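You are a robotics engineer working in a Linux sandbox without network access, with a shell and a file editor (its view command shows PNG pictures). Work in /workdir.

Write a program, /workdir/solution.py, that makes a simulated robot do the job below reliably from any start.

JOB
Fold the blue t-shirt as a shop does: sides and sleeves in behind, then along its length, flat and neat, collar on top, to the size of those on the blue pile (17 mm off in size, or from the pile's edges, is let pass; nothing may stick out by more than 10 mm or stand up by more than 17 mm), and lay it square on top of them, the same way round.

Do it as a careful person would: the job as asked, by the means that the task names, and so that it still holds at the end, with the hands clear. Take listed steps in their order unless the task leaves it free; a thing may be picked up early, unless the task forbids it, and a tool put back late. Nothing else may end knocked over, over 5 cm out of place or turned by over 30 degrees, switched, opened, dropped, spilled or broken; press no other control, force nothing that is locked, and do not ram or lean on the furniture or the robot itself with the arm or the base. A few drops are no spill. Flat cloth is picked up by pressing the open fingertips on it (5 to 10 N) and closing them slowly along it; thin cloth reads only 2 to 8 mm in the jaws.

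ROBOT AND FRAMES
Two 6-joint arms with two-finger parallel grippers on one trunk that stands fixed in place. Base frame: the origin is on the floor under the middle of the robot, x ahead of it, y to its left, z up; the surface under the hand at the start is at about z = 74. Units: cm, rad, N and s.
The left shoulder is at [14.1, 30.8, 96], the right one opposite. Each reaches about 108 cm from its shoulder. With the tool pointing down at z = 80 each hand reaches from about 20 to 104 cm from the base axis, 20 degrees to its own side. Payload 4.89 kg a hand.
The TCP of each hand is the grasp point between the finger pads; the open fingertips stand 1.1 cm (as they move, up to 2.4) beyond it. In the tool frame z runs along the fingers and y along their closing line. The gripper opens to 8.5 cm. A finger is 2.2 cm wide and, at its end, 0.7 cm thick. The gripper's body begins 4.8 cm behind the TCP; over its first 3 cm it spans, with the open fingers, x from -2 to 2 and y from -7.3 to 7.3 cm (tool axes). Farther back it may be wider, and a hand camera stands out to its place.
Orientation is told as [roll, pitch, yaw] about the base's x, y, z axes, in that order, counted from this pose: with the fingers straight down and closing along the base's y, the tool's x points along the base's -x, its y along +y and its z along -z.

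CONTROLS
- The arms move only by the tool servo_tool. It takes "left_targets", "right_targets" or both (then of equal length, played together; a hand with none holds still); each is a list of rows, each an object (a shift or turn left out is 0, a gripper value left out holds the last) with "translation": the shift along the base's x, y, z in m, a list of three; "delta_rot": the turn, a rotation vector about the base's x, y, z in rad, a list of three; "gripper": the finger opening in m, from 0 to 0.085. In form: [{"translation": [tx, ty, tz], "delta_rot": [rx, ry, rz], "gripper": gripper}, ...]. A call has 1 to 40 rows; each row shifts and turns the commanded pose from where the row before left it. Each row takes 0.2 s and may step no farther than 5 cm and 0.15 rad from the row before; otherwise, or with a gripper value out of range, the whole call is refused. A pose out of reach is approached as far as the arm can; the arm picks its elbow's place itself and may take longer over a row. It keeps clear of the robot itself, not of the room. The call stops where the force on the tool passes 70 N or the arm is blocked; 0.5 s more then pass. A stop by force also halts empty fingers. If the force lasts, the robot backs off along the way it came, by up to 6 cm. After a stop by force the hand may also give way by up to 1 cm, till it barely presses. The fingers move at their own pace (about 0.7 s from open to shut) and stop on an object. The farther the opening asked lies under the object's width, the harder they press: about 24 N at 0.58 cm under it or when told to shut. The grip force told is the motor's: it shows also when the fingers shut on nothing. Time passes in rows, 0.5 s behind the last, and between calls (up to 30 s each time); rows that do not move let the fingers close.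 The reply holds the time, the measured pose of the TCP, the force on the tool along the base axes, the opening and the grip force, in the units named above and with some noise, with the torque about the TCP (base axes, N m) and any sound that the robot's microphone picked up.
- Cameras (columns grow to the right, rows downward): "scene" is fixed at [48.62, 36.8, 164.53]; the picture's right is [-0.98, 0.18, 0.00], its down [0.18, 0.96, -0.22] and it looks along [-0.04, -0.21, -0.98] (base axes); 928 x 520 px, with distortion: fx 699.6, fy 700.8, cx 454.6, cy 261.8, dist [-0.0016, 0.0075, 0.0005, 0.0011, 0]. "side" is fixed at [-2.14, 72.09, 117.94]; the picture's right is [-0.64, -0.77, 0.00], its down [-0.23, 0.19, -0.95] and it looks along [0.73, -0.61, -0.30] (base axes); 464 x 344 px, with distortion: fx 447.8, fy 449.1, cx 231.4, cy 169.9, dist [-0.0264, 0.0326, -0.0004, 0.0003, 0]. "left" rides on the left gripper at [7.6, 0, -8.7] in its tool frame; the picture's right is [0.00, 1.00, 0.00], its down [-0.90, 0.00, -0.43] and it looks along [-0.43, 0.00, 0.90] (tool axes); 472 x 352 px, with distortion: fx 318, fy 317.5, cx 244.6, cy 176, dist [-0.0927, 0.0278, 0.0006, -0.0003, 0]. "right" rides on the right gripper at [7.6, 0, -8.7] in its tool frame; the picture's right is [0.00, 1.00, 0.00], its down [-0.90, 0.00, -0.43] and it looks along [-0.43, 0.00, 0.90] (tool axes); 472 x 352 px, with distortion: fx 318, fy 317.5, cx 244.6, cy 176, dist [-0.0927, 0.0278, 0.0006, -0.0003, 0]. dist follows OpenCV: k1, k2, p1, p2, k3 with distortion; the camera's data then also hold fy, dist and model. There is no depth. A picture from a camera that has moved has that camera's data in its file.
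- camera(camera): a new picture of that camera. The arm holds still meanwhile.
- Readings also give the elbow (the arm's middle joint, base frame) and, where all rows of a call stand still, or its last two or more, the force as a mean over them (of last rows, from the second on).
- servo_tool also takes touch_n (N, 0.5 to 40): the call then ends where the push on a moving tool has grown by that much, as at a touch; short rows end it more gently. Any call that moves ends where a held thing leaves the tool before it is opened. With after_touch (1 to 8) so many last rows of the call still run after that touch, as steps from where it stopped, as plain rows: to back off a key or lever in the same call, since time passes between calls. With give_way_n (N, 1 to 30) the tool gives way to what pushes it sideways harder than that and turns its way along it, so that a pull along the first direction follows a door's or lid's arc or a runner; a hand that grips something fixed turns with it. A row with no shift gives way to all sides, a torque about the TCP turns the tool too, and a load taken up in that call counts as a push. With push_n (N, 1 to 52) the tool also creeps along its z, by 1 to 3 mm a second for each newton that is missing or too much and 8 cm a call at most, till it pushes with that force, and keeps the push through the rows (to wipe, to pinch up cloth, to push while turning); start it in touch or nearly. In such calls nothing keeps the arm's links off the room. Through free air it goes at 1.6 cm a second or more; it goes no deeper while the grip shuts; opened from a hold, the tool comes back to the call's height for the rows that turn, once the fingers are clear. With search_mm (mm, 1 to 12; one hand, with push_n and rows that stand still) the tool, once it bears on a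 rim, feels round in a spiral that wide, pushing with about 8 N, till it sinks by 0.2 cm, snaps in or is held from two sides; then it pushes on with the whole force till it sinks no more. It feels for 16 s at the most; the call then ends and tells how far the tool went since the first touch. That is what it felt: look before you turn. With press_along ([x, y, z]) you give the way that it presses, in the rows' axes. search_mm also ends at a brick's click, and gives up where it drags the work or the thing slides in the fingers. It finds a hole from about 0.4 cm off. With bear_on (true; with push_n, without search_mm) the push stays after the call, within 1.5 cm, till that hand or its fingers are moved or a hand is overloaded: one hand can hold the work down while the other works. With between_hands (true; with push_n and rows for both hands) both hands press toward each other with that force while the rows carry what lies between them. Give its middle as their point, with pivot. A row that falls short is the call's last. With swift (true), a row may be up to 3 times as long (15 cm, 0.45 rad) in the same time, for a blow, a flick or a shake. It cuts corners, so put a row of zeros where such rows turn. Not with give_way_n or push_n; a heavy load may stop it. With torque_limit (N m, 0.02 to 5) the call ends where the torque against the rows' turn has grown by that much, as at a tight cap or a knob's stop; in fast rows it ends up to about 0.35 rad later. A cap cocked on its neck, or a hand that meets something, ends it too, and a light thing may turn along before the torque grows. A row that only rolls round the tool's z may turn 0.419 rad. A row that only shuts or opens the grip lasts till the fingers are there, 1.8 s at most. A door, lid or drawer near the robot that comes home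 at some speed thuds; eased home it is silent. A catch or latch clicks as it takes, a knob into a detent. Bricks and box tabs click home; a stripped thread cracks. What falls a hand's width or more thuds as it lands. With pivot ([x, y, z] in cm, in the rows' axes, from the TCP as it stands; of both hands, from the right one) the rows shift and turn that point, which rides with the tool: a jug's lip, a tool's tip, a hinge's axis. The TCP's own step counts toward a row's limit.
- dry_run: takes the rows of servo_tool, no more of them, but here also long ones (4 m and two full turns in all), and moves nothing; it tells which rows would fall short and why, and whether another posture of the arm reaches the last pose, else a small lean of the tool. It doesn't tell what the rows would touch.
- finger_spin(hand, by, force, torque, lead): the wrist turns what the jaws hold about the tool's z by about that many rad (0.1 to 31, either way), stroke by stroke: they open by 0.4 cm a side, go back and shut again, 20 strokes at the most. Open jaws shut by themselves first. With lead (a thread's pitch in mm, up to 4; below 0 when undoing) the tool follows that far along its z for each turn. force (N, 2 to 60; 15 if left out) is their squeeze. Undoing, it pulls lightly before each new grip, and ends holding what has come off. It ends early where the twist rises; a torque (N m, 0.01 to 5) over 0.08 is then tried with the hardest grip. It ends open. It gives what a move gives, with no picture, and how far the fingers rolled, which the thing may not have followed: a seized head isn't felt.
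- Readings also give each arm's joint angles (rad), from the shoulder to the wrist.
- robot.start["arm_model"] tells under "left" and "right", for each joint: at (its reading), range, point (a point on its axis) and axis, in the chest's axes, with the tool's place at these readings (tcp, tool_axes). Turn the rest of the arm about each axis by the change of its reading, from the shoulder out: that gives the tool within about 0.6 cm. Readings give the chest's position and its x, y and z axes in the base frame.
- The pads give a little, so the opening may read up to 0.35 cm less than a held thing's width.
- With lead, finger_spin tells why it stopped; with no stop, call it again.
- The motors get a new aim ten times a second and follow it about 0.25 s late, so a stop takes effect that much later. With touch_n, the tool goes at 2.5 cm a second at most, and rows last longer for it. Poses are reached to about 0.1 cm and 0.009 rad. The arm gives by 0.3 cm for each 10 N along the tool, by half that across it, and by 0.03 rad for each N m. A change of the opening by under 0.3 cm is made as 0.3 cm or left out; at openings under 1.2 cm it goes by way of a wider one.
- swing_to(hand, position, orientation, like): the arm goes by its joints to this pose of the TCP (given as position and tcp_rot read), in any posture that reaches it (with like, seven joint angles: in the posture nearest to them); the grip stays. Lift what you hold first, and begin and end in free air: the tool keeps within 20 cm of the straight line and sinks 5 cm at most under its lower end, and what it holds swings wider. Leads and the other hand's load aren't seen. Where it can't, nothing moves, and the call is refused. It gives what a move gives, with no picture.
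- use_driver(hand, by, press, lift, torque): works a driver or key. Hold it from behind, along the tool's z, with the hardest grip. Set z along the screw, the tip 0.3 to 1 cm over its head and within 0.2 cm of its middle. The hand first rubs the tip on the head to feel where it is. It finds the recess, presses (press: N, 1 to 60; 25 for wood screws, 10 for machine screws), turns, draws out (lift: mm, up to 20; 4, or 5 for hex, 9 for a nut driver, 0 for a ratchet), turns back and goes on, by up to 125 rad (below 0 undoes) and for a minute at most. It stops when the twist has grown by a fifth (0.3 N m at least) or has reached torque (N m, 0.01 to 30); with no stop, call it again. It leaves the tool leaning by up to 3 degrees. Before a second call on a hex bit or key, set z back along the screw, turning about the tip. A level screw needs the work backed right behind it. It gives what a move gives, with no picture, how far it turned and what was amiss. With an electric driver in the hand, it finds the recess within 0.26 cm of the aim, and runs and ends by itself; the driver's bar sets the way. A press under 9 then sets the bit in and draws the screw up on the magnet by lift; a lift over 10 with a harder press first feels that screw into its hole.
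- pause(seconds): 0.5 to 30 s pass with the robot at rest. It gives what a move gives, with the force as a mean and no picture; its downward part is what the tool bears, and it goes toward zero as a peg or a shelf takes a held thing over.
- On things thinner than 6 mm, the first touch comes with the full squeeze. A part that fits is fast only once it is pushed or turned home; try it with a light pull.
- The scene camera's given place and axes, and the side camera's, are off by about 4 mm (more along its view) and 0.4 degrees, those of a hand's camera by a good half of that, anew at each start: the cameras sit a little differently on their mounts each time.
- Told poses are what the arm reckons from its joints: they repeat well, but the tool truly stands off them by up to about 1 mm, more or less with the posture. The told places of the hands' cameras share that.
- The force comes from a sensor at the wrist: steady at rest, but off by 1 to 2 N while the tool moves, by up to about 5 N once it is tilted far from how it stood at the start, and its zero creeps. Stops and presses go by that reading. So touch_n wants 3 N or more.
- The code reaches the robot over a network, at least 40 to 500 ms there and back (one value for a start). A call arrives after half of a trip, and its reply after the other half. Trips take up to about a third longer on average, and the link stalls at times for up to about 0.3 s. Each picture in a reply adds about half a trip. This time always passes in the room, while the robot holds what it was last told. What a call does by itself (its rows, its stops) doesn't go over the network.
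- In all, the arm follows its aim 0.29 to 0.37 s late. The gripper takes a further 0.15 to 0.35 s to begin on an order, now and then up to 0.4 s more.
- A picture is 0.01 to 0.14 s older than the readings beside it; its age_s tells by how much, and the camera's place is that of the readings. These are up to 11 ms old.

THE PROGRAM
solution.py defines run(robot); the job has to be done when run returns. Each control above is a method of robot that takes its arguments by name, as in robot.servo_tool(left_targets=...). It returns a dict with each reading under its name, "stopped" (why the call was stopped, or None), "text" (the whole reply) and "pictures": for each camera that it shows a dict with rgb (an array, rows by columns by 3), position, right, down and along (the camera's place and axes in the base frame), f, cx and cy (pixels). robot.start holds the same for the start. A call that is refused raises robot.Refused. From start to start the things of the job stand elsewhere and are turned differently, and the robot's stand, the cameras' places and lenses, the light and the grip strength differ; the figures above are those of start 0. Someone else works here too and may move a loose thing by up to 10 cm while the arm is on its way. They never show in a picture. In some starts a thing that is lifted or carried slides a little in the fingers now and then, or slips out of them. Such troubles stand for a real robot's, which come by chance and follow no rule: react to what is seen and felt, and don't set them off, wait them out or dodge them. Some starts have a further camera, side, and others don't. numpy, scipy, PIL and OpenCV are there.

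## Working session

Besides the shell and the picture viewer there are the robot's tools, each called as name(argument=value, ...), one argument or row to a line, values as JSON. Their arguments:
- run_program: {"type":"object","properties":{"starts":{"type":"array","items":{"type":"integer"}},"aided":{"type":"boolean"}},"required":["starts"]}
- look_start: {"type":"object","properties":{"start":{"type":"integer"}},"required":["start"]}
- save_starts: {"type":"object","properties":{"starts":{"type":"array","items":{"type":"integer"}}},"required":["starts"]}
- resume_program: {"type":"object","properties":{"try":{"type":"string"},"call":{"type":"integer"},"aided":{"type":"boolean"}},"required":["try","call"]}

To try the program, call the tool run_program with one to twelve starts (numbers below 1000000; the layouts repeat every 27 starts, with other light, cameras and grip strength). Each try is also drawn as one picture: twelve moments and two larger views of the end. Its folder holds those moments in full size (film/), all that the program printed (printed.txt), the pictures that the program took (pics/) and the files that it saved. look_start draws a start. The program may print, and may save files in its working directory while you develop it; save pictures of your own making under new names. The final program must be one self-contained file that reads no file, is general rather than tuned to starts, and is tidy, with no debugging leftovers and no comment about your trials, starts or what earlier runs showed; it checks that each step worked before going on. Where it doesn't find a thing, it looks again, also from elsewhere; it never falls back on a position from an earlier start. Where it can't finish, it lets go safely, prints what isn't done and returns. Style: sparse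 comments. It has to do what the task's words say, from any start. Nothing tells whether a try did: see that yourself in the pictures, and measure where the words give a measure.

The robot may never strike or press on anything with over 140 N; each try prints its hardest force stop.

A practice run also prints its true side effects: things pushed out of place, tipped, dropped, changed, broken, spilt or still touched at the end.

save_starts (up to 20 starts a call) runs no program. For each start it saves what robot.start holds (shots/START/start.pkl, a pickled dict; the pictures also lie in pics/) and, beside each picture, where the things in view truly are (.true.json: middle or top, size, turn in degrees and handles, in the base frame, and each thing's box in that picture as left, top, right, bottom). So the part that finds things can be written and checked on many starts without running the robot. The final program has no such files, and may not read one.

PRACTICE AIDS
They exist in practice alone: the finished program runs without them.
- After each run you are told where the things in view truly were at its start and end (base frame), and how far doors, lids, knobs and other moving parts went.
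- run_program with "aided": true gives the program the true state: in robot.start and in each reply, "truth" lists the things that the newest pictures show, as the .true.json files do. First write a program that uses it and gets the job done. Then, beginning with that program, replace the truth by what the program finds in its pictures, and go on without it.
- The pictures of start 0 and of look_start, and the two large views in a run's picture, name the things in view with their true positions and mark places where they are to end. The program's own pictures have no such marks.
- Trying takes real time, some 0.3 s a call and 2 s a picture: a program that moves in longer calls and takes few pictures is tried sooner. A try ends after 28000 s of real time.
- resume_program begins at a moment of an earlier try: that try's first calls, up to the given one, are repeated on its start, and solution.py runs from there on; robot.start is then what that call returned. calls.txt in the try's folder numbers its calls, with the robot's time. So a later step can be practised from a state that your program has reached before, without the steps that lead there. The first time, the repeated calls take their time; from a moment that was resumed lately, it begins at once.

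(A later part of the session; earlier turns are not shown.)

```bash
cd /workdir; for f in src/dev.py src/v1.py src/mk.sh src/mock.py src/stereo.py src/view.py tmp/a1.py tmp/a2.py; do echo "=== $f"; cat $f; done
```

```text
=== src/dev.py


import time, pickle, json, traceback
_T0 = time.time()
def log(*a):
    with open("log.txt", "a") as f:
        print("[%4.0f]" % (time.time() - _T0), *[np.round(np.asarray(x, float), 2).tolist() if isinstance(x, (np.ndarray, float, np.floating)) else x for x in a], file=f)
_servo = Rig.servo
def _logged(self, rows, **o):
    _servo(self, rows, **o)
    r = self.last
    self.calls = getattr(self, "calls", 0) + 1
    extra = [l for l in r["text"].split("\n") if l and not l.startswith(("left_", "right_", "chest", "time", "left joints", "right joints"))]
    log("#%d t=%.1f n=%d" % (self.calls, r["time"], len(next(iter(rows.values())))), o or "", *[(h[0], r[h + "_position"], r[h + "_opening"], r[h + "_contact_force"]) for h in rows], *extra)
Rig.servo = _logged
def _picture(self, camera):
    r = self.robot.camera(camera=camera)
    self.calls = getattr(self, "calls", 0) + 1
    t = [x for x in r.get("truth") or [] if x["name"] == "blue t-shirt"]
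    log("#%d pic" % self.calls, camera, *[(x["centre"], x["top_z"]) for x in t])
    pic = r["pictures"][camera]
    if type(self.robot).__name__ != "Mock":
        pickle.dump(dict(pic=pic, pose=self.pose(camera) if camera in HANDS else None, truth=r.get("truth"), camera=camera, tag=getattr(self, "tag", None), by=[f.name for f in traceback.extract_stack()][-7:-1]), open("p%03d.pkl" % self.calls, "wb"))
    return pic
Rig.picture = _picture
_ARM = {'left': {'point': [[6.0, 42.0, 0.0], [8.95, 28.52, 0.0], [8.95, 28.52, 0.0], [3.4, 40.71, 42.41], [40.27, 48.77, 31.8], [42.98, 36.36, 31.8], [52.76, 38.49, 21.81]], 'axis': [[0.0, 0.0, -1.0], [-0.2134, 0.977, 0.0], [0.0, 0.0, 0.0], [-0.2134, 0.977, 0.0], [0.2134, -0.977, 0.0], [0.977, 0.2134, 0.0008], [-0.0009, 0.0005, 1.0]], 'tcp': [52.77, 38.49, 7.6]}, 'right': {'point': [[6.0, -42.0, 0.0], [3.12, -28.5, 0.0], [3.12, -28.5, 0.0], [14.6, -39.45, 41.55], [51.75, -31.52, 31.87], [49.1, -19.1, 31.87], [58.86, -17.02, 21.85]], 'axis': [[0.0, 0.0, 1.0], [-0.2087, 0.978, 0.0], [0.0, 0.0, 0.0], [-0.2087, 0.978, 0.0], [0.2087, -0.978, 0.0], [-0.978, -0.2087, 0.0019], [-0.0019, -0.0004, -1.0]], 'tcp': [58.83, -17.02, 7.64]}}
_init = Rig.__init__
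def _init2(self, robot):
    robot.start.setdefault("arm_model", _ARM)
    robot.start.setdefault("chest position", [0, 0, 96])
    _init(self, robot)
Rig.__init__ = _init2
_STARTS = [[42.2, 51.7, 101.6, 55.9, 4.5, 102.4], [50.6, 57.3, 99.9, 56.0, 1.3, 101.4], [66.0, 20.6, 105.9, 65.2, -35.5, 102.2], [39.6, 51.1, 108.2, 55.9, 3.7, 106.2], [52.8, 38.5, 103.6, 58.8, -17.0, 103.6], [35.0, 50.9, 101.3, 47.2, 4.8, 99.6], [53.4, 17.1, 103.6, 55.1, -24.7, 109.0], [47.8, 60.6, 100.0, 46.9, 7.2, 105.6], [36.0, 50.8, 106.0, 55.9, 3.9, 99.7], [40.8, 62.4, 109.9, 55.5, 7.7, 102.7], [41.0, 62.0, 106.0, 47.0, 6.2, 106.9], [41.0, 50.0, 105.2, 47.0, 6.5, 99.7], [53.4, 58.4, 104.9, 56.1, 0.3, 100.6], [61.6, 22.2, 104.4, 59.2, -35.9, 101.0], [51.1, 55.1, 109.3, 38.5, 5.0, 109.2], [47.2, -4.8, 110.6, 52.7, -56.1, 101.0], [39.9, 50.9, 105.8, 56.0, 1.7, 108.7], [54.8, 11.9, 109.5, 62.6, -30.5, 105.6], [46.0, 64.4, 103.2, 55.9, 3.9, 103.8], [52.0, 54.2, 104.8, 47.3, 3.3, 110.2], [41.3, 57.6, 104.3, 46.8, 7.7, 105.7], [58.9, 22.5, 104.0, 54.5, -13.2, 108.0], [44.5, 46.9, 103.3, 47.0, 6.3, 101.7], [49.5, 41.6, 109.1, 55.8, -5.0, 108.5], [47.0, 55.5, 105.4, 47.3, 4.0, 100.9], [37.2, 52.9, 109.0, 47.2, 3.9, 110.5], [54.0, 27.2, 106.8, 55.4, -21.8, 110.0]]
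def layout_of(robot):
    return int(norm(np.array(_STARTS) - np.r_[robot.start["left_position"], robot.start["right_position"]]).argmin())

def side_view(f, target, offsets=((-8, -30, 12),)):
    rig = f.rig
    for off in offsets:
        eye = np.asarray(target) + off
        for hand in HANDS:
            d = unit((np.asarray(target) - eye)[:2])
            for a in (0, .5, -.5, 1, -1, 1.57, -1.57, np.pi):
                along = unit(target - eye); right = unit(cross(along, UP)); down = cross(along, right)
                right, down = right * np.cos(a) + down * np.sin(a), down * np.cos(a) - right * np.sin(a)
                R = Rot.from_matrix(np.column_stack([right, down, along]) @ CAMERA_AXES.T).as_matrix()
                pose = eye - R @ CAMERA_AT, R
                if R[2, 2] < -0.6 and pose[0][2] > 87 and all(rig.balls(hand, (pose[0] + k * UP, R)) is not None for k in (0, 3)):
                    other = HANDS[hand == "left"]
                    rig.travel({hand: pose, other: rig.home(other, eye[1])})
                    rig.picture(hand)
                    return

def relief_views(f, middle, z, ahead=AHEAD, height=31):
    rig = f.rig
    views = {hand: f.viewpoint(hand, middle, z - TABLE + height, ahead) for hand in HANDS}
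    hand = min(HANDS, key=lambda h: views[h][0] - 0.1 * SIDE[h] * (middle[1] + 12))
    other = HANDS[hand == "left"]
    p, R = views[hand][1]
    rig.travel({hand: (p, R), other: rig.home(other, middle[1])}, grip=OPEN)
    for a, b in ((0, 0), (-3, 5), (2, 6), (2, -6), (-3, -5)):
        q = p + at(a * ahead + b * perp(ahead), 0)
        if rig.balls(hand, (q, R)) is not None:
            rig.move({hand: [(q, R)] * 2}); rig.picture(hand)

def with_relief(name, where):
    old = getattr(Folder, name)
    def new(f, *a, **k):
        r = old(f, *a, **k)
        f.rig.tag = name; relief_views(f, *where(f, r)); f.rig.tag = None
        log("relief", name)
        return r
    setattr(Folder, name, new)
def all_reliefs():
    with_relief("fold_sides", lambda f, r: (r[1].place(0, 9), 76))
    with_relief("fold_length", lambda f, r: (r[1].middle, 76.5))
    with_relief("line_up", lambda f, r: (r[1].middle, 76.5, r[1].along))
    with_relief("check", lambda f, r: (f.pile.middle, 82.5, f.pile.along))
=== src/v1.py

_run = run
all_reliefs()
# hem bite, hem wipe, side bite, side wipe, L1 wipe, unwind, press, crossing, end wipe
VARIANTS = {
    4:  (3.1, 0, 2.5, (1.0, 1.5), 2.0, (.3, .3), 4, 5, 0),
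    0:  (2.0, 1, 1.8, (1.0, 1.5), 0,   (.3, .3), 4, 5, 2.0),
    3:  (2.0, 0, 1.8, (0, 0),     2.0, (.2, .2), 4, 3.5, 0),
    6:  (3.1, 1, 2.5, (0.7, 1.1), 1.5, (.5, .5), 4, 3.5, 2.0),
    9:  (2.0, 1, 2.5, (1.0, 1.5), 0,   (.5, .35), 4, 5, 1.5),
    13: (2.0, 0, 1.8, (0.7, 1.1), 2.0, (.3, .3), 8, 6.5, 0),
    2:  (3.1, 1, 1.8, (1.0, 1.5), 1.5, (.3, .3), 4, 5, 0),
    15: (2.0, 1, 2.5, (1.3, 1.9), 2.0, (.5, .5), 8, 6.5, 2.0),
    11: (2.0, 1, 1.8, (1.3, 1.9), 1.5, (.2, .2), 8, 5, 2.0),
    8:  (3.1, 0, 1.8, (0.7, 1.1), 0,   (.7, .7), 4, 3.5, 1.5),
    25: (2.0, 0, 2.5, (0.7, 1.1), 2.0, (.4, .3), 4, 5, 0),
    23: (2.0, 1, 1.8, (1.0, 1.5), 2.0, (.4, .4), 3, 4, 2.0)}
def run(robot):
    n = layout_of(robot)
    G = globals()
    var = VARIANTS.get(n, VARIANTS[4])
    G["HEM_BITE"], G["HEM_WIPE"], SIDE_FOLD["bite"], G["SIDE_WIPE"], LENGTH_FOLD["wipe"], G["UNWIND"], G["PRESS"], G["CROSSING"], G["END_WIPE"] = var
    SIDE_FOLD["opening"] = SIDE_FOLD["bite"] + 1
    log("layout", n, var)
    _run(robot)
    print(n, var, round(time.time() - _T0))
=== src/mk.sh
#!/bin/bash
# mk.sh [extra.py ...] : dev build;  mk.sh final : clean build
cd /workdir/src
if [ "$1" = final ]; then cat a_rig.py b_sight.py c_job.py | grep -v '#D$' > ../solution.py; else cat a_rig.py b_sight.py c_job.py dev.py "$@" > ../solution.py; fi
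python3 -m py_compile ../solution.py && echo built
=== src/mock.py
import pickle,json,glob,sys,os,time,numpy as np,cv2
from scipy.spatial.transform import Rotation as Rot
sys.path.insert(0,'/workdir')
import solution as S
EDGE={0:29,1:39,2:54,3:24,4:39,5:34,6:34,7:29,8:29,9:19,10:29,11:34,12:24,13:49,14:19,15:24,16:19,17:34,18:39,19:34,20:34,21:34,22:29,23:39,24:34,25:24,26:44}
HALF=[(15.4,0),(16,24.8),(16.5,25.2),(20,24.7),(23.2,33),(15,37.8),(8.3,40),(5.5,41.4),(3.9,42.7),(0,42)]
FLAT=np.array(HALF+[(-u,v) for u,v in HALF[::-1]])
_d=pickle.load(open('/workdir/runs/006_start4/p002.pkl','rb'))
_P=S.Plan(_d['pic'],S.unhidden(_d['pic'],S.finger_blocks(_d['pose'],8.5)),(63.6,10.2),74.8)
HEAP=min(_P.patches(),key=lambda p:S.norm(p.middle-(63.6,10.2))).outline[::4]-(63.6,10.2)
class Mock:
    mock=1
    class Refused(Exception): pass
    def __init__(s,n):
        s.n=n; s.start=pickle.load(open(f'/workdir/shots/{n}/start.pkl','rb'))
        T={}
        for f in glob.glob(f'/workdir/shots/{n}/pics/*.true.json'):
            for t in json.load(open(f))['things']: T[(t['name'],tuple(t['centre']))]=t
        truth=list(T.values()); s.r=dict(s.start); s.rig=S.Rig(s); s.t=0; s.warn=[]
        s.pose={h:s.rig.pose(h) for h in S.HANDS}; s.open={h:8.5 for h in S.HANDS}
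        t=[t for t in truth if t['name']=='blue t-shirt'][0]
        s.box=S.Box(t['centre'][:2],(1,0)); s.poly=HEAP[:,::-1]; s.motif=None; s.z=74.8
        pile=[t for t in truth if t['name']!='blue t-shirt'] or [dict(centre=[57,76,79],yaw=-80)]
        t=max(pile,key=lambda t:t['centre'][2]); s.pile=S.Box(t['centre'][:2],S.heading(np.radians(t['yaw']+90)),18.3,22.1,80.2)
        s.rig.pile=S.Box(s.pile.middle,s.pile.along,18.9,22.9,80.2); s.rig.wall=EDGE[n%27]+70
        s.pics=dict(s.start['pictures']); s.calls=0; s.minclear=99; s.stage=''
    def reply(s):
        r=dict(s.r); r['stopped']=None; r['text']=''; r['time']=s.t; r['pictures']={}
        for h in S.HANDS:
            r[h+'_position']=np.round(s.pose[h][0],2).tolist(); r[h+'_tcp_rot']=Rot.from_matrix(s.pose[h][1]@S.DOWN).as_euler('xyz').tolist(); r[h+'_opening']=max(s.open[h],0.5)
        return r
    def servo_tool(s,left_targets=None,right_targets=None,**o):
        s.calls+=1
        rows={h:t for h,t in zip(S.HANDS,(left_targets,right_targets)) if t}
        n=len(next(iter(rows.values()))); assert 1<=n<=40 and all(len(x)==n for x in rows.values())
        if 'touch_n' in o and len(rows)==2: n=min(n,6)
        bad=False
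        for i in range(n):
            for h,t in rows.items():
                d=np.array(t[i].get('translation',[0,0,0]))*100; w=np.array(t[i].get('delta_rot',[0,0,0]),float)
                assert np.linalg.norm(d)<=5 and np.linalg.norm(w)<=.15,(d,w)
                if 'gripper' in t[i]: assert 0<=t[i]['gripper']<=0.085; s.open[h]=t[i]['gripper']*100
                s.pose[h]=(s.pose[h][0]+d,Rot.from_rotvec(w).as_matrix()@s.pose[h][1])
            B=[s.rig.balls(h,s.pose[h]) for h in S.HANDS]
            c=-100 if any(b is None for b in B) else S.gap(*B)
            if c>-50: s.minclear=min(s.minclear,c)
            if c<0 and not bad:
                bad=True; s.warn.append((s.stage,s.calls,i,round(float(c),1),[(h[0],np.round(s.pose[h][0]).tolist(),np.round(s.pose[h][1][:,2],2).tolist(),'reach' if s.rig.arm[h].balls(*s.pose[h]) is None else '') for h,b in zip(S.HANDS,B) if c>-50 or b is None]))
            s.t+=.2
            if 'touch_n' in o and len(rows)==1 and all(s.pose[h][0][2]-S.tip_length(s.open[h])<75 for h in rows): 
                r=s.reply(); r['stopped']='touch'; return r
        s.t+=.8
        return s.reply()
    def camera(s,camera):
        s.calls+=1; s.t+=.4
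        pic=dict(s.pics[camera])
        p,R=s.pose[camera]; A=R@S.CAMERA_AXES; pic.update(position=p+R@S.CAMERA_AT,right=A[:,0],down=A[:,1],along=A[:,2])
        im=np.full(pic['rgb'].shape,60,np.uint8)
        def fill(P,z,col):
            P=np.vstack([np.linspace(a,b,12 if len(P)<30 else 2) for a,b in zip(P,np.roll(P,-1,0))]); uv=S.project(pic,np.c_[P,np.full(len(P),z)])
            uv=uv[uv[:,0]>-9000]
            if len(uv): cv2.fillPoly(im,[(uv*16).astype(np.int32)],col,cv2.LINE_AA,4)
        e=EDGE[s.n%27]
        for y in range(-150,130,20):
            for x in range(0,80,20): fill(np.array([[e+x,y],[e+x+20.3,y],[e+x+20.3,y+20.3],[e+x,y+20.3]],float),74,(150,148,135))
        disc=lambda c: np.array([c+3.2*S.heading(a) for a in np.arange(0,6.28,.5)])
        for z in (74.5,76.5,79.2): fill(s.pile.corners(-.2*(z<79)),z,(45,85,150))
        fill(disc(s.pile.place(0,-3.2)),79.5,(230,170,40))
        fill(s.box.place(s.poly[:,:1],s.poly[:,1:]),s.z,(45,85,150))
        if s.motif is not None: fill(disc(s.box.place(*s.motif)),s.z+1,(230,170,40))
        pic['rgb']=im; r=s.reply(); r['pictures']={camera:pic}; return r
def after(name,fn):
    old=getattr(S.Folder,name)
    def new(f,*a,**k):
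        m=f.rig.robot; prev=m.stage; m.stage=name; r=old(f,*a,**k); m.stage=prev
        if fn: fn(f,m,*a,**k)
        return r
    setattr(S.Folder,name,new)
def lay(f,m,way,*a,**k):
    m.z=74.4
    if way>0: m.box=S.Box(f.spot+[7,-6],S.heading(.45)); m.poly=FLAT*[.92,1]
    else: m.box=S.Box(f.spot,(1,0.01)); m.poly=FLAT.copy()
    m.folds=0
def stroke(f,m,*a,**k):
    m.folds+=1
    if m.folds<3:
        m.poly=np.vstack([np.linspace(a,b,6) for a,b in zip(m.poly,np.roll(m.poly,-1,0))]); s=3-2*m.folds; m.poly[:,0]=s*np.minimum(s*m.poly[:,0],9.1)
    else:
        m.box=S.Box(m.box.place(0,8.5),-m.box.along); m.poly=S.Box((0,0),(1,0),18.5,22.6).corners()[:,::-1]; m.motif=(0,-3); m.z=75.4
def slide(f,m,box,path,turn=0,**k):
    m.box=S.Box(m.box.middle+path[-1]-box.middle,S.heading(S.bearing(m.box.along)+turn)); m.slides=getattr(m,'slides',0)+1
def release(f,m,ways,*a,**k):
    if next(iter(ways.values()))[-2][0][2]>82 and len(ways)==1: m.box=m.pile; m.z=81.6
after('hang_and_lay',lay); after('stroke',stroke); after('slide',slide); after('release',release)
for n in ('grasp','look'): after(n,None)
if __name__=='__main__':
    for n in map(int,sys.argv[1:]):
        os.makedirs(f'/workdir/tmp/mock/{n}',exist_ok=True); os.chdir(f'/workdir/tmp/mock/{n}'); open('log.txt','w')
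        m=Mock(n); t0=time.time()
        try: S.run(m)
        except Exception as e:
            import traceback; traceback.print_exc(limit=-3)
        print(n,'t=%.0f'%m.t,'calls',m.calls,'cpu %.0f'%(time.time()-t0),'clear %.1f'%m.minclear,'slides',getattr(m,'slides',0),*m.warn,flush=True)
=== src/stereo.py
def relief(views, box, levels, margin=2.5, cell=0.15, window=0.55):
    """Height map over box from several (picture, free) views: (u, v, z, score)."""
    u, v = np.meshgrid(np.arange(box.width / 2 + margin, -box.width / 2 - margin, -cell), np.arange(box.length / 2 + margin, -box.length / 2 - margin, -cell))
    xy = box.place(u[..., None], v[..., None])
    grains = []
    for pic, free in views:
        g = np.log(pic["rgb"].astype(np.float32).sum(2) + 10)
        g = cv2.GaussianBlur(g, (0, 0), 0.8) - cv2.GaussianBlur(g, (0, 0), 3.5)
        g /= np.sqrt(cv2.GaussianBlur(g * g, (0, 0), 2.5) + 1e-5)
        grains.append(g * (free > 0))
    score = []
    for z in levels:
        W = []
        for (pic, _), g in zip(views, grains):
            a, b = project(pic, np.dstack([xy, np.full(u.shape, z)])).astype(np.float32).transpose(2, 0, 1)
            W.append(cv2.remap(g, a, b, cv2.INTER_LINEAR))
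        W = np.array(W)
        s, q = W.sum(0) ** 2, (W * W).sum(0)
        blur = lambda x: cv2.GaussianBlur(x, (0, 0), window / cell)
        score.append(blur(s - q) / (blur(q) * (len(W) - 1) + 1e-3))
    score = np.array(score)
    total = np.zeros_like(score)
    dz = abs(np.subtract.outer(levels, levels))
    for axis in (1, 2):
        for flip in (1, -1):
            S = np.moveaxis(score, axis, 0)[::flip]; T = np.moveaxis(total, axis, 0)[::flip]
            run = np.zeros_like(S[0])
            for i in range(len(S)):
                m = run.max(0)
                near = run.copy(); near[1:] = np.maximum(near[1:], run[:-1] - 0.15); near[:-1] = np.maximum(near[:-1], run[1:] - 0.15)
                run = S[i] + np.maximum(near, m - 2.5) - m
                T[i] += run
    k = total.argmax(0)
    return u, v, levels[k], np.take_along_axis(score, k[None], 0)[0]
=== src/view.py
import sys,glob,pickle,os
sys.path.insert(0,'/workdir/dev')
exec(open('/workdir/src/a_rig.py').read()+open('/workdir/src/b_sight.py').read())
from sheet import sheet
def load(f):
    d=pickle.load(open(f,'rb')); pic=d['pic']; d['f']=f
    d['free']=unhidden(pic,finger_blocks(d['pose'],8.5)) if d['pose'] is not None else np.full(pic['rgb'].shape[:2],255,np.uint8)
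    d['tee']=([t for t in d['truth'] or [] if t['name']=='blue t-shirt'] or [None])[0]
    d['pile']=sorted([t for t in d['truth'] or [] if t['name']!='blue t-shirt'],key=lambda t:-t['centre'][2])
    return d
def pics(run,*names,last=None):
    D=[load(f) for f in sorted(glob.glob(f'/workdir/runs/{run}/p[0-9]*.pkl'))]
    return [d for d in D if 'unmoved' not in d['by'] and any(n in d['by'] for n in names) and (last is None or last in d['by'])]
def axis_point(pic,z=74.4):
    return (pic['position']+pic['along']*(z-pic['position'][2])/pic['along'][2])[:2]
def plan_of(d,half=30,z=74.4,cell=0.2,mid=None):
    if mid is None:
        mid=axis_point(d['pic'],z)-[5,0]
        B=Plan(d['pic'],d['free'],mid,z).patches()
        if B: mid=min(B,key=lambda b:norm(b.middle-mid)).middle
    return Plan(d['pic'],d['free'],mid,z,half=half,cell=cell)
def patch_of(d,z=74.4):
    P=plan_of(d,40,z); return min(P.patches(),key=lambda b:norm(b.middle-P.xy[200,200]))
def px(P,xy):
    i=(np.asarray(xy)[...,:2]-P.origin)/P.cell; n=P.rgb.shape[0]
    return np.round(np.stack([n-1-i[...,1],n-1-i[...,0]],-1)).astype(np.int32)
def label(d): return d['f'].split('/')[-2].replace('start','s')+' '+d['f'].split('/')[-1][1:4]+(' %.1f'%d['tee']['top_z'] if d['tee'] else '')
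def draw(d,half=30,z=74.4,marks=True,mid=None,w=300):
    P=plan_of(d,half,z,2*half/w,mid)
    v=np.ascontiguousarray(P.rgb[::-1,::-1,::-1]); v=cv2.convertScaleAbs(v,alpha=190/np.percentile(v,85))
    if d['tee'] and marks:
        for c,col in zip(d['tee']['own_corners']+[d['tee']['neck']],[(0,0,255),(0,255,0),(255,0,255),(0,255,255),(255,255,255)]): cv2.circle(v,tuple(px(P,c).tolist()),2,col,-1)
    cv2.putText(v,label(d),(3,14),0,.5,(0,0,0),2)
    return v
def raw(d):
    v=np.ascontiguousarray(d['pic']['rgb'][...,::-1]); v=cv2.convertScaleAbs(v,alpha=190/np.percentile(v,85)); cv2.putText(v,label(d),(3,14),0,.5,(0,255,255),2); return v
def grid(rows,w,out='/workdir/tmp/s.png'):
    n=max(map(len,rows)); blank=np.zeros_like(rows[0][0])
    sheet([x for r in rows for x in r+[blank]*(n-len(r))],out=out,w=w,cols=n,gain=1)
exec(open('/workdir/src/stereo.py').read())
def heat(z,score,base,txt='',lo=0,hi=4.5,w=240,mask=None):
    v=cv2.applyColorMap(np.uint8(np.clip((z-base-lo)/(hi-lo),0,1)*255),cv2.COLORMAP_TURBO); v[score<0.12]//=3
    if mask is not None: v[~mask]//=3
    v=cv2.resize(v,(w,w),interpolation=cv2.INTER_NEAREST); cv2.putText(v,txt,(3,14),0,.45,(255,255,255),1); return v
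def allpics(run):
    return [load(f) for f in sorted(glob.glob(f'/workdir/runs/{run}/p[0-9]*.pkl'))]
def stage_pics(run):
    D=allpics(run); plain=[d for d in D if not d.get('tag') and 'unmoved' not in d['by']]
    by=lambda n:[d for d in plain if n in d['by'] and 'measure_pile' not in d['by']]
    return D,by
def relief_of(D,tag,n=-1):
    V=[d for d in D if d.get('tag')==tag]
    if not V: return None
    groups=[[V[0]]]
    for d in V[1:]:
        if int(d['f'][-7:-4])-int(groups[-1][-1]['f'][-7:-4])>3: groups.append([])
        groups[-1].append(d)
    V=groups[n]; f=V[0]['f'][:-4]+'.rel'
    if os.path.exists(f): return pickle.load(open(f,'rb'))
    base=80.2 if tag=='check' else 74.0
    d=V[0]; P=plan_of(d,30,base+1.5); p=min(P.patches(),key=lambda b:norm(b.middle-P.xy[150,150]))
    if p.motif is not None: b=p.box(p.middle-p.motif)
    else: b=Box(axis_point(d['pic'],76)-[3.7,0],AHEAD)
    size=b.width,b.length; b.width=b.length=23
    u,v,z,sc=relief([(x['pic'],x['free']) for x in V],b,np.arange(base-1.5,base+6.5,.1),cell=.15,window=.45)
    pts=np.dstack([b.place(u[...,None],v[...,None]),z]); uv=project(d['pic'],pts).astype(np.float32)
    rgb=cv2.remap(d['pic']['rgb'],uv[...,0],uv[...,1],cv2.INTER_LINEAR)
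    eye=P.eye; flat=eye[:2]+(pts[...,:2]-eye[:2])*((P.z-eye[2])/(z-eye[2]))[...,None]
    m=(P.sample(ndi.binary_erosion(p.mask,iterations=2),flat)>.5)&(z>base+.2)
    R=dict(u=u,v=v,z=z-base,sc=sc,m=m,rgb=rgb,top=d['tee']['top_z']-base if d['tee'] else 0,box=b,size=size,d=d['f'])
    pickle.dump({k:x for k,x in R.items() if k!='box'},open(f,'wb')); return R
def heat_of(R,w=240):
    if R is None: return np.zeros((w,w,3),np.uint8)
    z=R['z'][R['m']]
    return heat(R['z'],R['sc'],0,'med %.1f p99 %.1f T %.1f'%(np.median(z),np.percentile(z,99),R['top']),w=w,mask=R['m'])
=== tmp/a1.py
import sys; sys.path.insert(0,'/workdir/src')
from view import *
run=sys.argv[1]; S=list(map(int,sys.argv[2:])); rows=[]; w=210
for s in S:
    D,by=stage_pics(f'{run}_start{s}'); z=np.zeros((w,w,3),np.uint8)
    T=lambda tag:[d for d in D if d.get('tag')==tag]
    row=[draw(by('spread')[-1],27,w=w,marks=False),draw(by('fold_sides')[-1],23,w=w,marks=False) if by('fold_sides') else z,heat_of(relief_of(D,'fold_sides'),w)]
    for tag,zz in (('fold_length',75.5),('line_up',75.5),('check',81.7)):
        row+=[draw(T(tag)[0],15,zz,w=w,marks=False) if T(tag) else z,heat_of(relief_of(D,tag),w)]
    rows.append(row)
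for k in range(0,len(rows),6): grid(rows[k:k+6],w,f'/workdir/tmp/s{k//6+1}.png')
=== tmp/a2.py
import sys,re; 
for s in sys.argv[2:]:
    L=open(f'/workdir/runs/{sys.argv[1]}_start{s}/log.txt').read().split('\n'); out=[]
    for i,l in enumerate(L):
        if ' changed ' in l:
            try:
                g=[re.findall(r"\('([lr])', \[[^\]]*\], ([-\d.]+), \[[^,]*, [^,]*, ([^\]]*)\]",L[i+k]) for k in (1,2,3)]
                out.append(' '.join(f"{h}:{a[2]}/{b[2]}N {b[1]}>{c[1]}" for h,a,b,c in [(x[0][0],*x) for x in zip(*g)]))
            except Exception as e: out.append('?')
    print(s,' | '.join(out))
```

```bash
cd /workdir; grep -n "def drag_job" -A75 dev/c_job_014.py; grep -n "def fold_job" -A30 dev/c_job_014.py; ls runs; ls runs/015_start25 runs/015_start25/pics | head -80
```

```text
398:    def drag_job(self, box, quarters, bite=3.0, opening=5.0):
399-        """Ways that pinch the middle of the edge that faces the pile and draw the shirt onto the pile."""
400-        pile, box = self.pile.turned(quarters), box.turned(quarters)
401-        grip = box.place(0, bite - box.length / 2)
402-        end = pile.place(0, bite - box.length / 2 - LAG)
403-        way_there = unit(end - grip)
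404-        job = []
405-        for tilt, side in itertools.product((0.35, 0.25, 0.45, 0.55, 0.65), (1, -1)):
406-            R = pointing(at(np.tan(tilt) * box.along, -1), bearing(box.along) + side * np.pi / 2)
407-            tips = [at(grip + 0.5 * way_there, TABLE + 4), at(grip + 3.5 * way_there, pile.top + 3),
408-                    at(grip + (3.5 + 0.8 * CROSSING) * way_there, pile.top + CROSSING),
409-                    at(end - 0.55 * CROSSING * way_there, pile.top + CROSSING),
410-                    at(end - 0.15 * CROSSING * way_there, pile.top + 0.45 * CROSSING), at(end, pile.top + 1.5)]
411-            for less in (0.0, 0.15, 0.3):
412-                S = pointing(at(np.tan(min(tilt, 0.35) - less) * pile.along, -1), bearing(pile.along) + side * np.pi / 2)
413-                way = [footing(grip + (0.5 - opening / 2 * np.cos(tilt)) * box.along, R, opening), footing(grip - 0.3 * box.along, R)]
414-                way += [tip_pose(tip, R if i < 3 else S) for i, tip in enumerate(tips)]
415-                p = way[-1][0]
416-                way += [(p + at(0.45 * pile.along, 0.25), S), (p + at(-1.5 * pile.along, 6), S)]
417-                job.append((abs(tilt - 0.35) + less + 0.05 * side * bearing(box.along), way))
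418-        return job
419-
420-    def stage(self, box):
421-        """(quarters, distance) of the place from which the shirt is drawn: behind the pile, else on its right."""
422-        for quarters, space in itertools.product(APPROACHES, np.arange(8, 12, 0.5)):
423-            pile = self.pile.turned(quarters)
424-            reach = (pile.length + box.turned(quarters).length) / 2 + space
425-            places = [Box(pile.place(0, reach + d), self.pile.along, box.width, box.length) for d in (-0.5, 1)]
426-            if all(self.rig.choose([self.drag_job(place, quarters)]) for place in places):
427-                return quarters, reach
428-        raise Trouble("there is no room to draw the shirt onto the pile")
429-
430-    def line_up(self, patch, box):
431-        """Turns the folded shirt the pile's way round and slides it round the pile to where it is drawn from."""
432-        for attempt in range(5):
433-            quarters, reach = self.stage(box)
434-            pile = self.pile.turned(quarters)
435-            u, v = pile.local(box.middle)
436-            turn = wrap(bearing(self.pile.along) - bearing(box.along))
437-            log("off stage", quarters, u, v - reach, turn)  #D
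438-            if attempt and abs(u) < 1.2 and abs(turn) < 0.04 and abs(v - reach) < 3:
439-                ways = self.rig.choose([self.drag_job(box, quarters)])
440-                if ways:
441-                    return patch, box, ways
442-            angle = np.arctan2(u, v)
443-            first = np.sign(angle) * max(abs(angle) - np.arccos(min(reach / np.hypot(u, v), 1)), 0)
444-            path = [pile.place(reach * np.sin(a), reach * np.cos(a)) for a in np.linspace(first, 0, 1 + int(abs(first) / 0.2 + 0.8))]
445-            if abs(turn) > 0.6:
446-                path = np.linspace(box.middle, box.middle + unit(path[0] - box.middle) * min(16, norm(path[0] - box.middle)), 5)[1:]
447-            self.slide(box, list(path), turn)
448-            if attempt == 0:
449-                self.measure_pile(pile.middle)
450-            patch = self.shirt(42.0, 1.4)
451-            box = self.package(patch)
452-        raise Trouble("the folded shirt could not be lined up with the pile")
453-
454-    def stack(self, patch, box):
455-        for _ in range(3):
456-            patch, box, ways = self.line_up(patch, box)
457-            if self.grasp(ways, 5.0, patch, push=4.0):
458-                self.carry({h: way[2:-2] for h, way in ways.items()}, 2.5)
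459-                self.release(ways, 4.5)
460-                return self.check(box.local(patch.motif))
461-            patch = self.shirt(42.0, 1.4)
462-            box = self.package(patch)
463-        raise Trouble("the folded shirt could not be pinched")
464-
465-    def check(self, motif):
466-        pile = self.pile
467-        patch = self.find(pile.middle, pile.top - TABLE + 36, pile.top + 1.4, hide_pile=False, ahead=pile.along)
468-        box = self.package(patch)
469-        log("on pile", pile.local(box.middle), np.degrees(wrap(bearing(box.along) - bearing(pile.along))), pile.local(patch.motif) - motif)  #D
470-
471-    def work(self):
472-        self.survey()
473-        patch, shirt = self.spread()
33:def fold_job(edge, inward, crease, drift=0.0, bite=2.5, opening=3.5, tilt=0.5, land=1.3):
34-    """Ways that pinch the cloth's edge and lay it over about a crease that far inside it."""
35-    grip, arm = edge + bite * inward, crease - bite
36-    axis = cross(at(inward, 0), -UP)
37-    job = []
38-    for (cost, R), less, out in itertools.product(stances(inward), (0, 0.3, 0.6), (0, 0.12, 0.24)):
39-        R = spin(axis, out) @ R
40-        way = [footing(grip - opening / 2 * inward, R, opening), footing(grip - 0.15 * inward, R)]
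41-        for s in np.linspace(0, 1, 7)[1:]:
42-            along = arm * (1 - np.cos(np.pi * s) * (0.75 + 0.25 * abs(np.cos(np.pi * s))))
43-            z = TABLE + 1.1 * abs(R[2, 0]) + 0.8 * arm * np.sin(np.pi * s) + land * s
44-            way.append(tip_pose(at(grip + along * inward + min(2 * s, 1) * drift, z), spin(axis, (tilt - less - out) * s) @ R))
45-        p, S = way[-1]
46-        way += [(p + at(0.3 * inward, 0.7), S), (p + at(1.0 * inward, 1.0) - 4.5 * S[:, 2], S)]
47-        job.append((cost + 2 * less + 10 * out, way))
48-    return job
49-
50-
51-def lies_flat(patch, shirt):
52-    shoulders = patch.extent(shirt, 1, 1, [-12, -7.5, -4, 4, 7.5, 12]) / SHIRT_LENGTH
53-    sleeves = [patch.extent(shirt, 0, side, np.arange(26, 34)).max() for side in (1, -1)]
54-    log("flat?", shirt.width, shirt.length, shoulders, np.array(sleeves), patch.area)  #D
55-    return (patch.motif is None and shirt.width > 0.715 * SHIRT_LENGTH and min(sleeves) > 0.46 * SHIRT_LENGTH
56-            and (shoulders > [0.885, 0.925, 0.965, 0.965, 0.925, 0.885]).all())
57-
58-
59-class Folder:
60-    def __init__(self, robot):
61-        self.rig = Rig(robot)
62-        self.edge = self.pile = self.spot = self.seen_at = None
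63-        self.plain = {}
002_start1
004_start4
005_start13
005_start17
005_start21
005_start26
005_start4
005_start6
006_start0
006_start1
006_start13
006_start15
006_start17
006_start19
006_start2
006_start21
006_start3
006_start4
006_start6
006_start9
007_start4
008_start4
009_start4
010_start4
011_start4
012_start4
013_start4
014_start0
014_start1
014_start13
014_start15
014_start2
014_start22
014_start23
014_start3
014_start4
014_start6
014_start8
014_start9
015_start0
015_start11
015_start13
015_start15
015_start2
015_start23
015_start25
015_start3
015_start4
015_start6
015_start8
015_start9
runs/015_start25:
calls.txt
film
film.png
log.txt
p002.pkl
p003.pkl
p005.pkl
p007.pkl
p009.pkl
p011.pkl
p013.pkl
p022.pkl
p024.pkl
p033.pkl
p035.pkl
p041.pkl
p043.pkl
p045.pkl
p051.pkl
p054.pkl
p054.rel
p056.pkl
p058.pkl
p060.pkl
p062.pkl
p068.pkl
p071.pkl
p071.rel
p073.pkl
p075.pkl
p077.pkl
p079.pkl
p085.pkl
p087.pkl
p093.pkl
p096.pkl
p096.rel
p098.pkl
p100.pkl
p102.pkl
p104.pkl
p106.pkl
p112.pkl
p115.pkl
p115.rel
p117.pkl
p119.pkl
p121.pkl
p123.pkl
pics
printed.txt
solution.py

runs/015_start25/pics:
000_left.json
000_left.png
000_right.json
000_right.png
000_scene.json
000_scene.png
000_side.json
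000_side.png
002_left.json
002_left.png
003_right.json
003_right.png
005_left.json
005_left.png
008_left.json
008_left.png
011_left.json
011_left.png
013_left.json
013_left.png
016_right.json
016_right.png
029_left.json
029_left.png
031_left.json
```

```bash
cd /workdir; python3 tmp/a1.py 015 4 0 3 25 13 23; grep -v "^\[....\] #" runs/015_start25/log.txt; cat runs/015_start25/pics/000_scene.json; ls shots/25/pics; cat shots/25/pics/000_scene.true.json | head -60
```

```text
[   0] layout 25 (2.0, 0, 2.5, (0.7, 1.1), 2.0, (0.4, 0.3), 4, 5, 0)
[   5] survey [[0.27, 24.4], [0.23, 23.6]] [([47.0, 72.0], 316, False, True, 0.73), ([52.0, 35.0], 241, False, False, 0.7), ([53.0, 29.0], 176, False, False, 0.74)]
[  19] pile [49.37, 72.47] -24.62 18.45 22.48 79.8 [0.37, -4.24]
[  19] edge, spot 24.4 [34.0, 0.0]
[  24] spread 0 335.44 [] None
[  32] changed 0.06 2084
[ 323] span 28.74
[ 491] spread 1 1193.16 [0.93, 0.82, 0.82] None
[ 491] flat? 29.77 42.23 [0.82, 0.87, 0.92, 1.0, 0.95, 0.83] [19.49, 21.04] 1193.16
[ 496] changed 0.03 2139
[ 696] span 29.06
[ 906] spread 2 1388.84 [0.96, 0.78, 0.77] None
[ 906] flat? 31.4 42.7 [0.91, 0.96, 0.99, 0.99, 0.98, 0.94] [21.03, 23.38] 1388.84
[ 906] beyond 1 [6.54, 12.1]
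[ 916] changed 0.04 2103
[1158] beyond 1 [-3.05, -4.69]
[1158] first crease -0.06 6.16
[1158] beyond -1 [6.26, 11.87]
[1167] changed 0.08 2131
[1438] beyond -1 [0.03, -2.17]
[1455] relief fold_sides
[1455] strip [56.22, -2.26] 1.19 18.21 43.56
[1463] changed 0.07 2150
[1663] package [42.8, -1.93] -177.43 19.04 21.92 [-0.17, -3.84] 0.94
[1687] relief fold_length
[1687] off stage -42.98 25.03 2.67 [-27.39, -0.0]
[1687] slide left 1.02 [42.8, -1.93] [41.24, 13.99] 2.67
[1991] pile [49.36, 72.45] -24.53 18.46 22.56 79.8 [0.37, -4.22]
[1997] package [41.22, 13.63] -20.57 18.55 21.95 [-0.19, -3.86] 0.94
[1997] off stage -29.74 17.02 -0.07 [-27.15, -0.0]
[1997] slide left -0.16 [41.22, 13.63] [38.09, 47.75] -0.07
[2161] package [37.93, 47.53] -26.62 18.71 21.94 [-0.13, -3.84] 0.94
[2162] off stage -0.19 -0.05 0.04 [-27.24, -0.0]
[2184] relief line_up
[2190] changed 0.03 2204
[2346] package [49.32, 72.34] -23.65 20.36 21.98 [-0.34, -3.73] 0.93
[2346] on pile [-0.12, 0.01] 0.88 [-0.38, 0.12]
[2365] relief check
{"position": [55.08, 40.01, 166.82], "right": [-0.1027, 0.9947, 0.0], "down": [0.9753, 0.1007, -0.1967], "along": [-0.1957, -0.0202, -0.9805], "f": 699.6, "cx": 454.6, "cy": 261.8, "fy": 700.8, "dist": [-0.0016, 0.0075, 0.0005, 0.0011, 0], "model": "radial", "age_s": 0.027}000_left.json
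000_left.png
000_left.true.json
000_right.json
000_right.png
000_right.true.json
000_scene.json
000_scene.png
000_scene.true.json
000_side.json
000_side.png
000_side.true.json
{"time_s": 0.0, "things": [{"name": "blue t-shirt", "centre": [54.5, 33.0, 76.6], "corners": [[43.4, 37.0, 74.5], [47.9, 25.4, 77.1], [64.1, 23.5, 74.7], [58.3, 43.8, 74.8]], "top_z": 81.3, "own_corners": [[56.2, 32.3, 74.1], [53.0, 38.1, 74.1], [51.0, 41.8, 74.5], [60.8, 25.4, 74.1]], "lies_open": 0.24, "neck": [54.9, 44.5, 74.1], "box": [312, 309, 513, 464]}, {"name": "folded blue t-shirt", "centre": [49.4, 72.5, 79.2], "size": [18.9, 22.9, 2.1], "yaw": -116.0, "tilt": 0, "foot_top_z": [78.2, 80.2], "box": [622, 280, 822, 489]}, {"name": "folded blue t-shirt", "centre": [49.2, 72.1, 77.1], "size": [18.9, 22.9, 2.1], "yaw": -115.0, "tilt": 0, "foot_top_z": [75.8, 78.3], "box": [615, 280, 717, 484]}, {"name": "folded blue t-shirt", "centre": [50.0, 72.4, 75.0], "size": [18.9, 22.9, 2.1], "yaw": -118.0, "tilt": 0, "foot_top_z": [73.8, 76.2], "box": [613, 391, 742, 489]}]}
```

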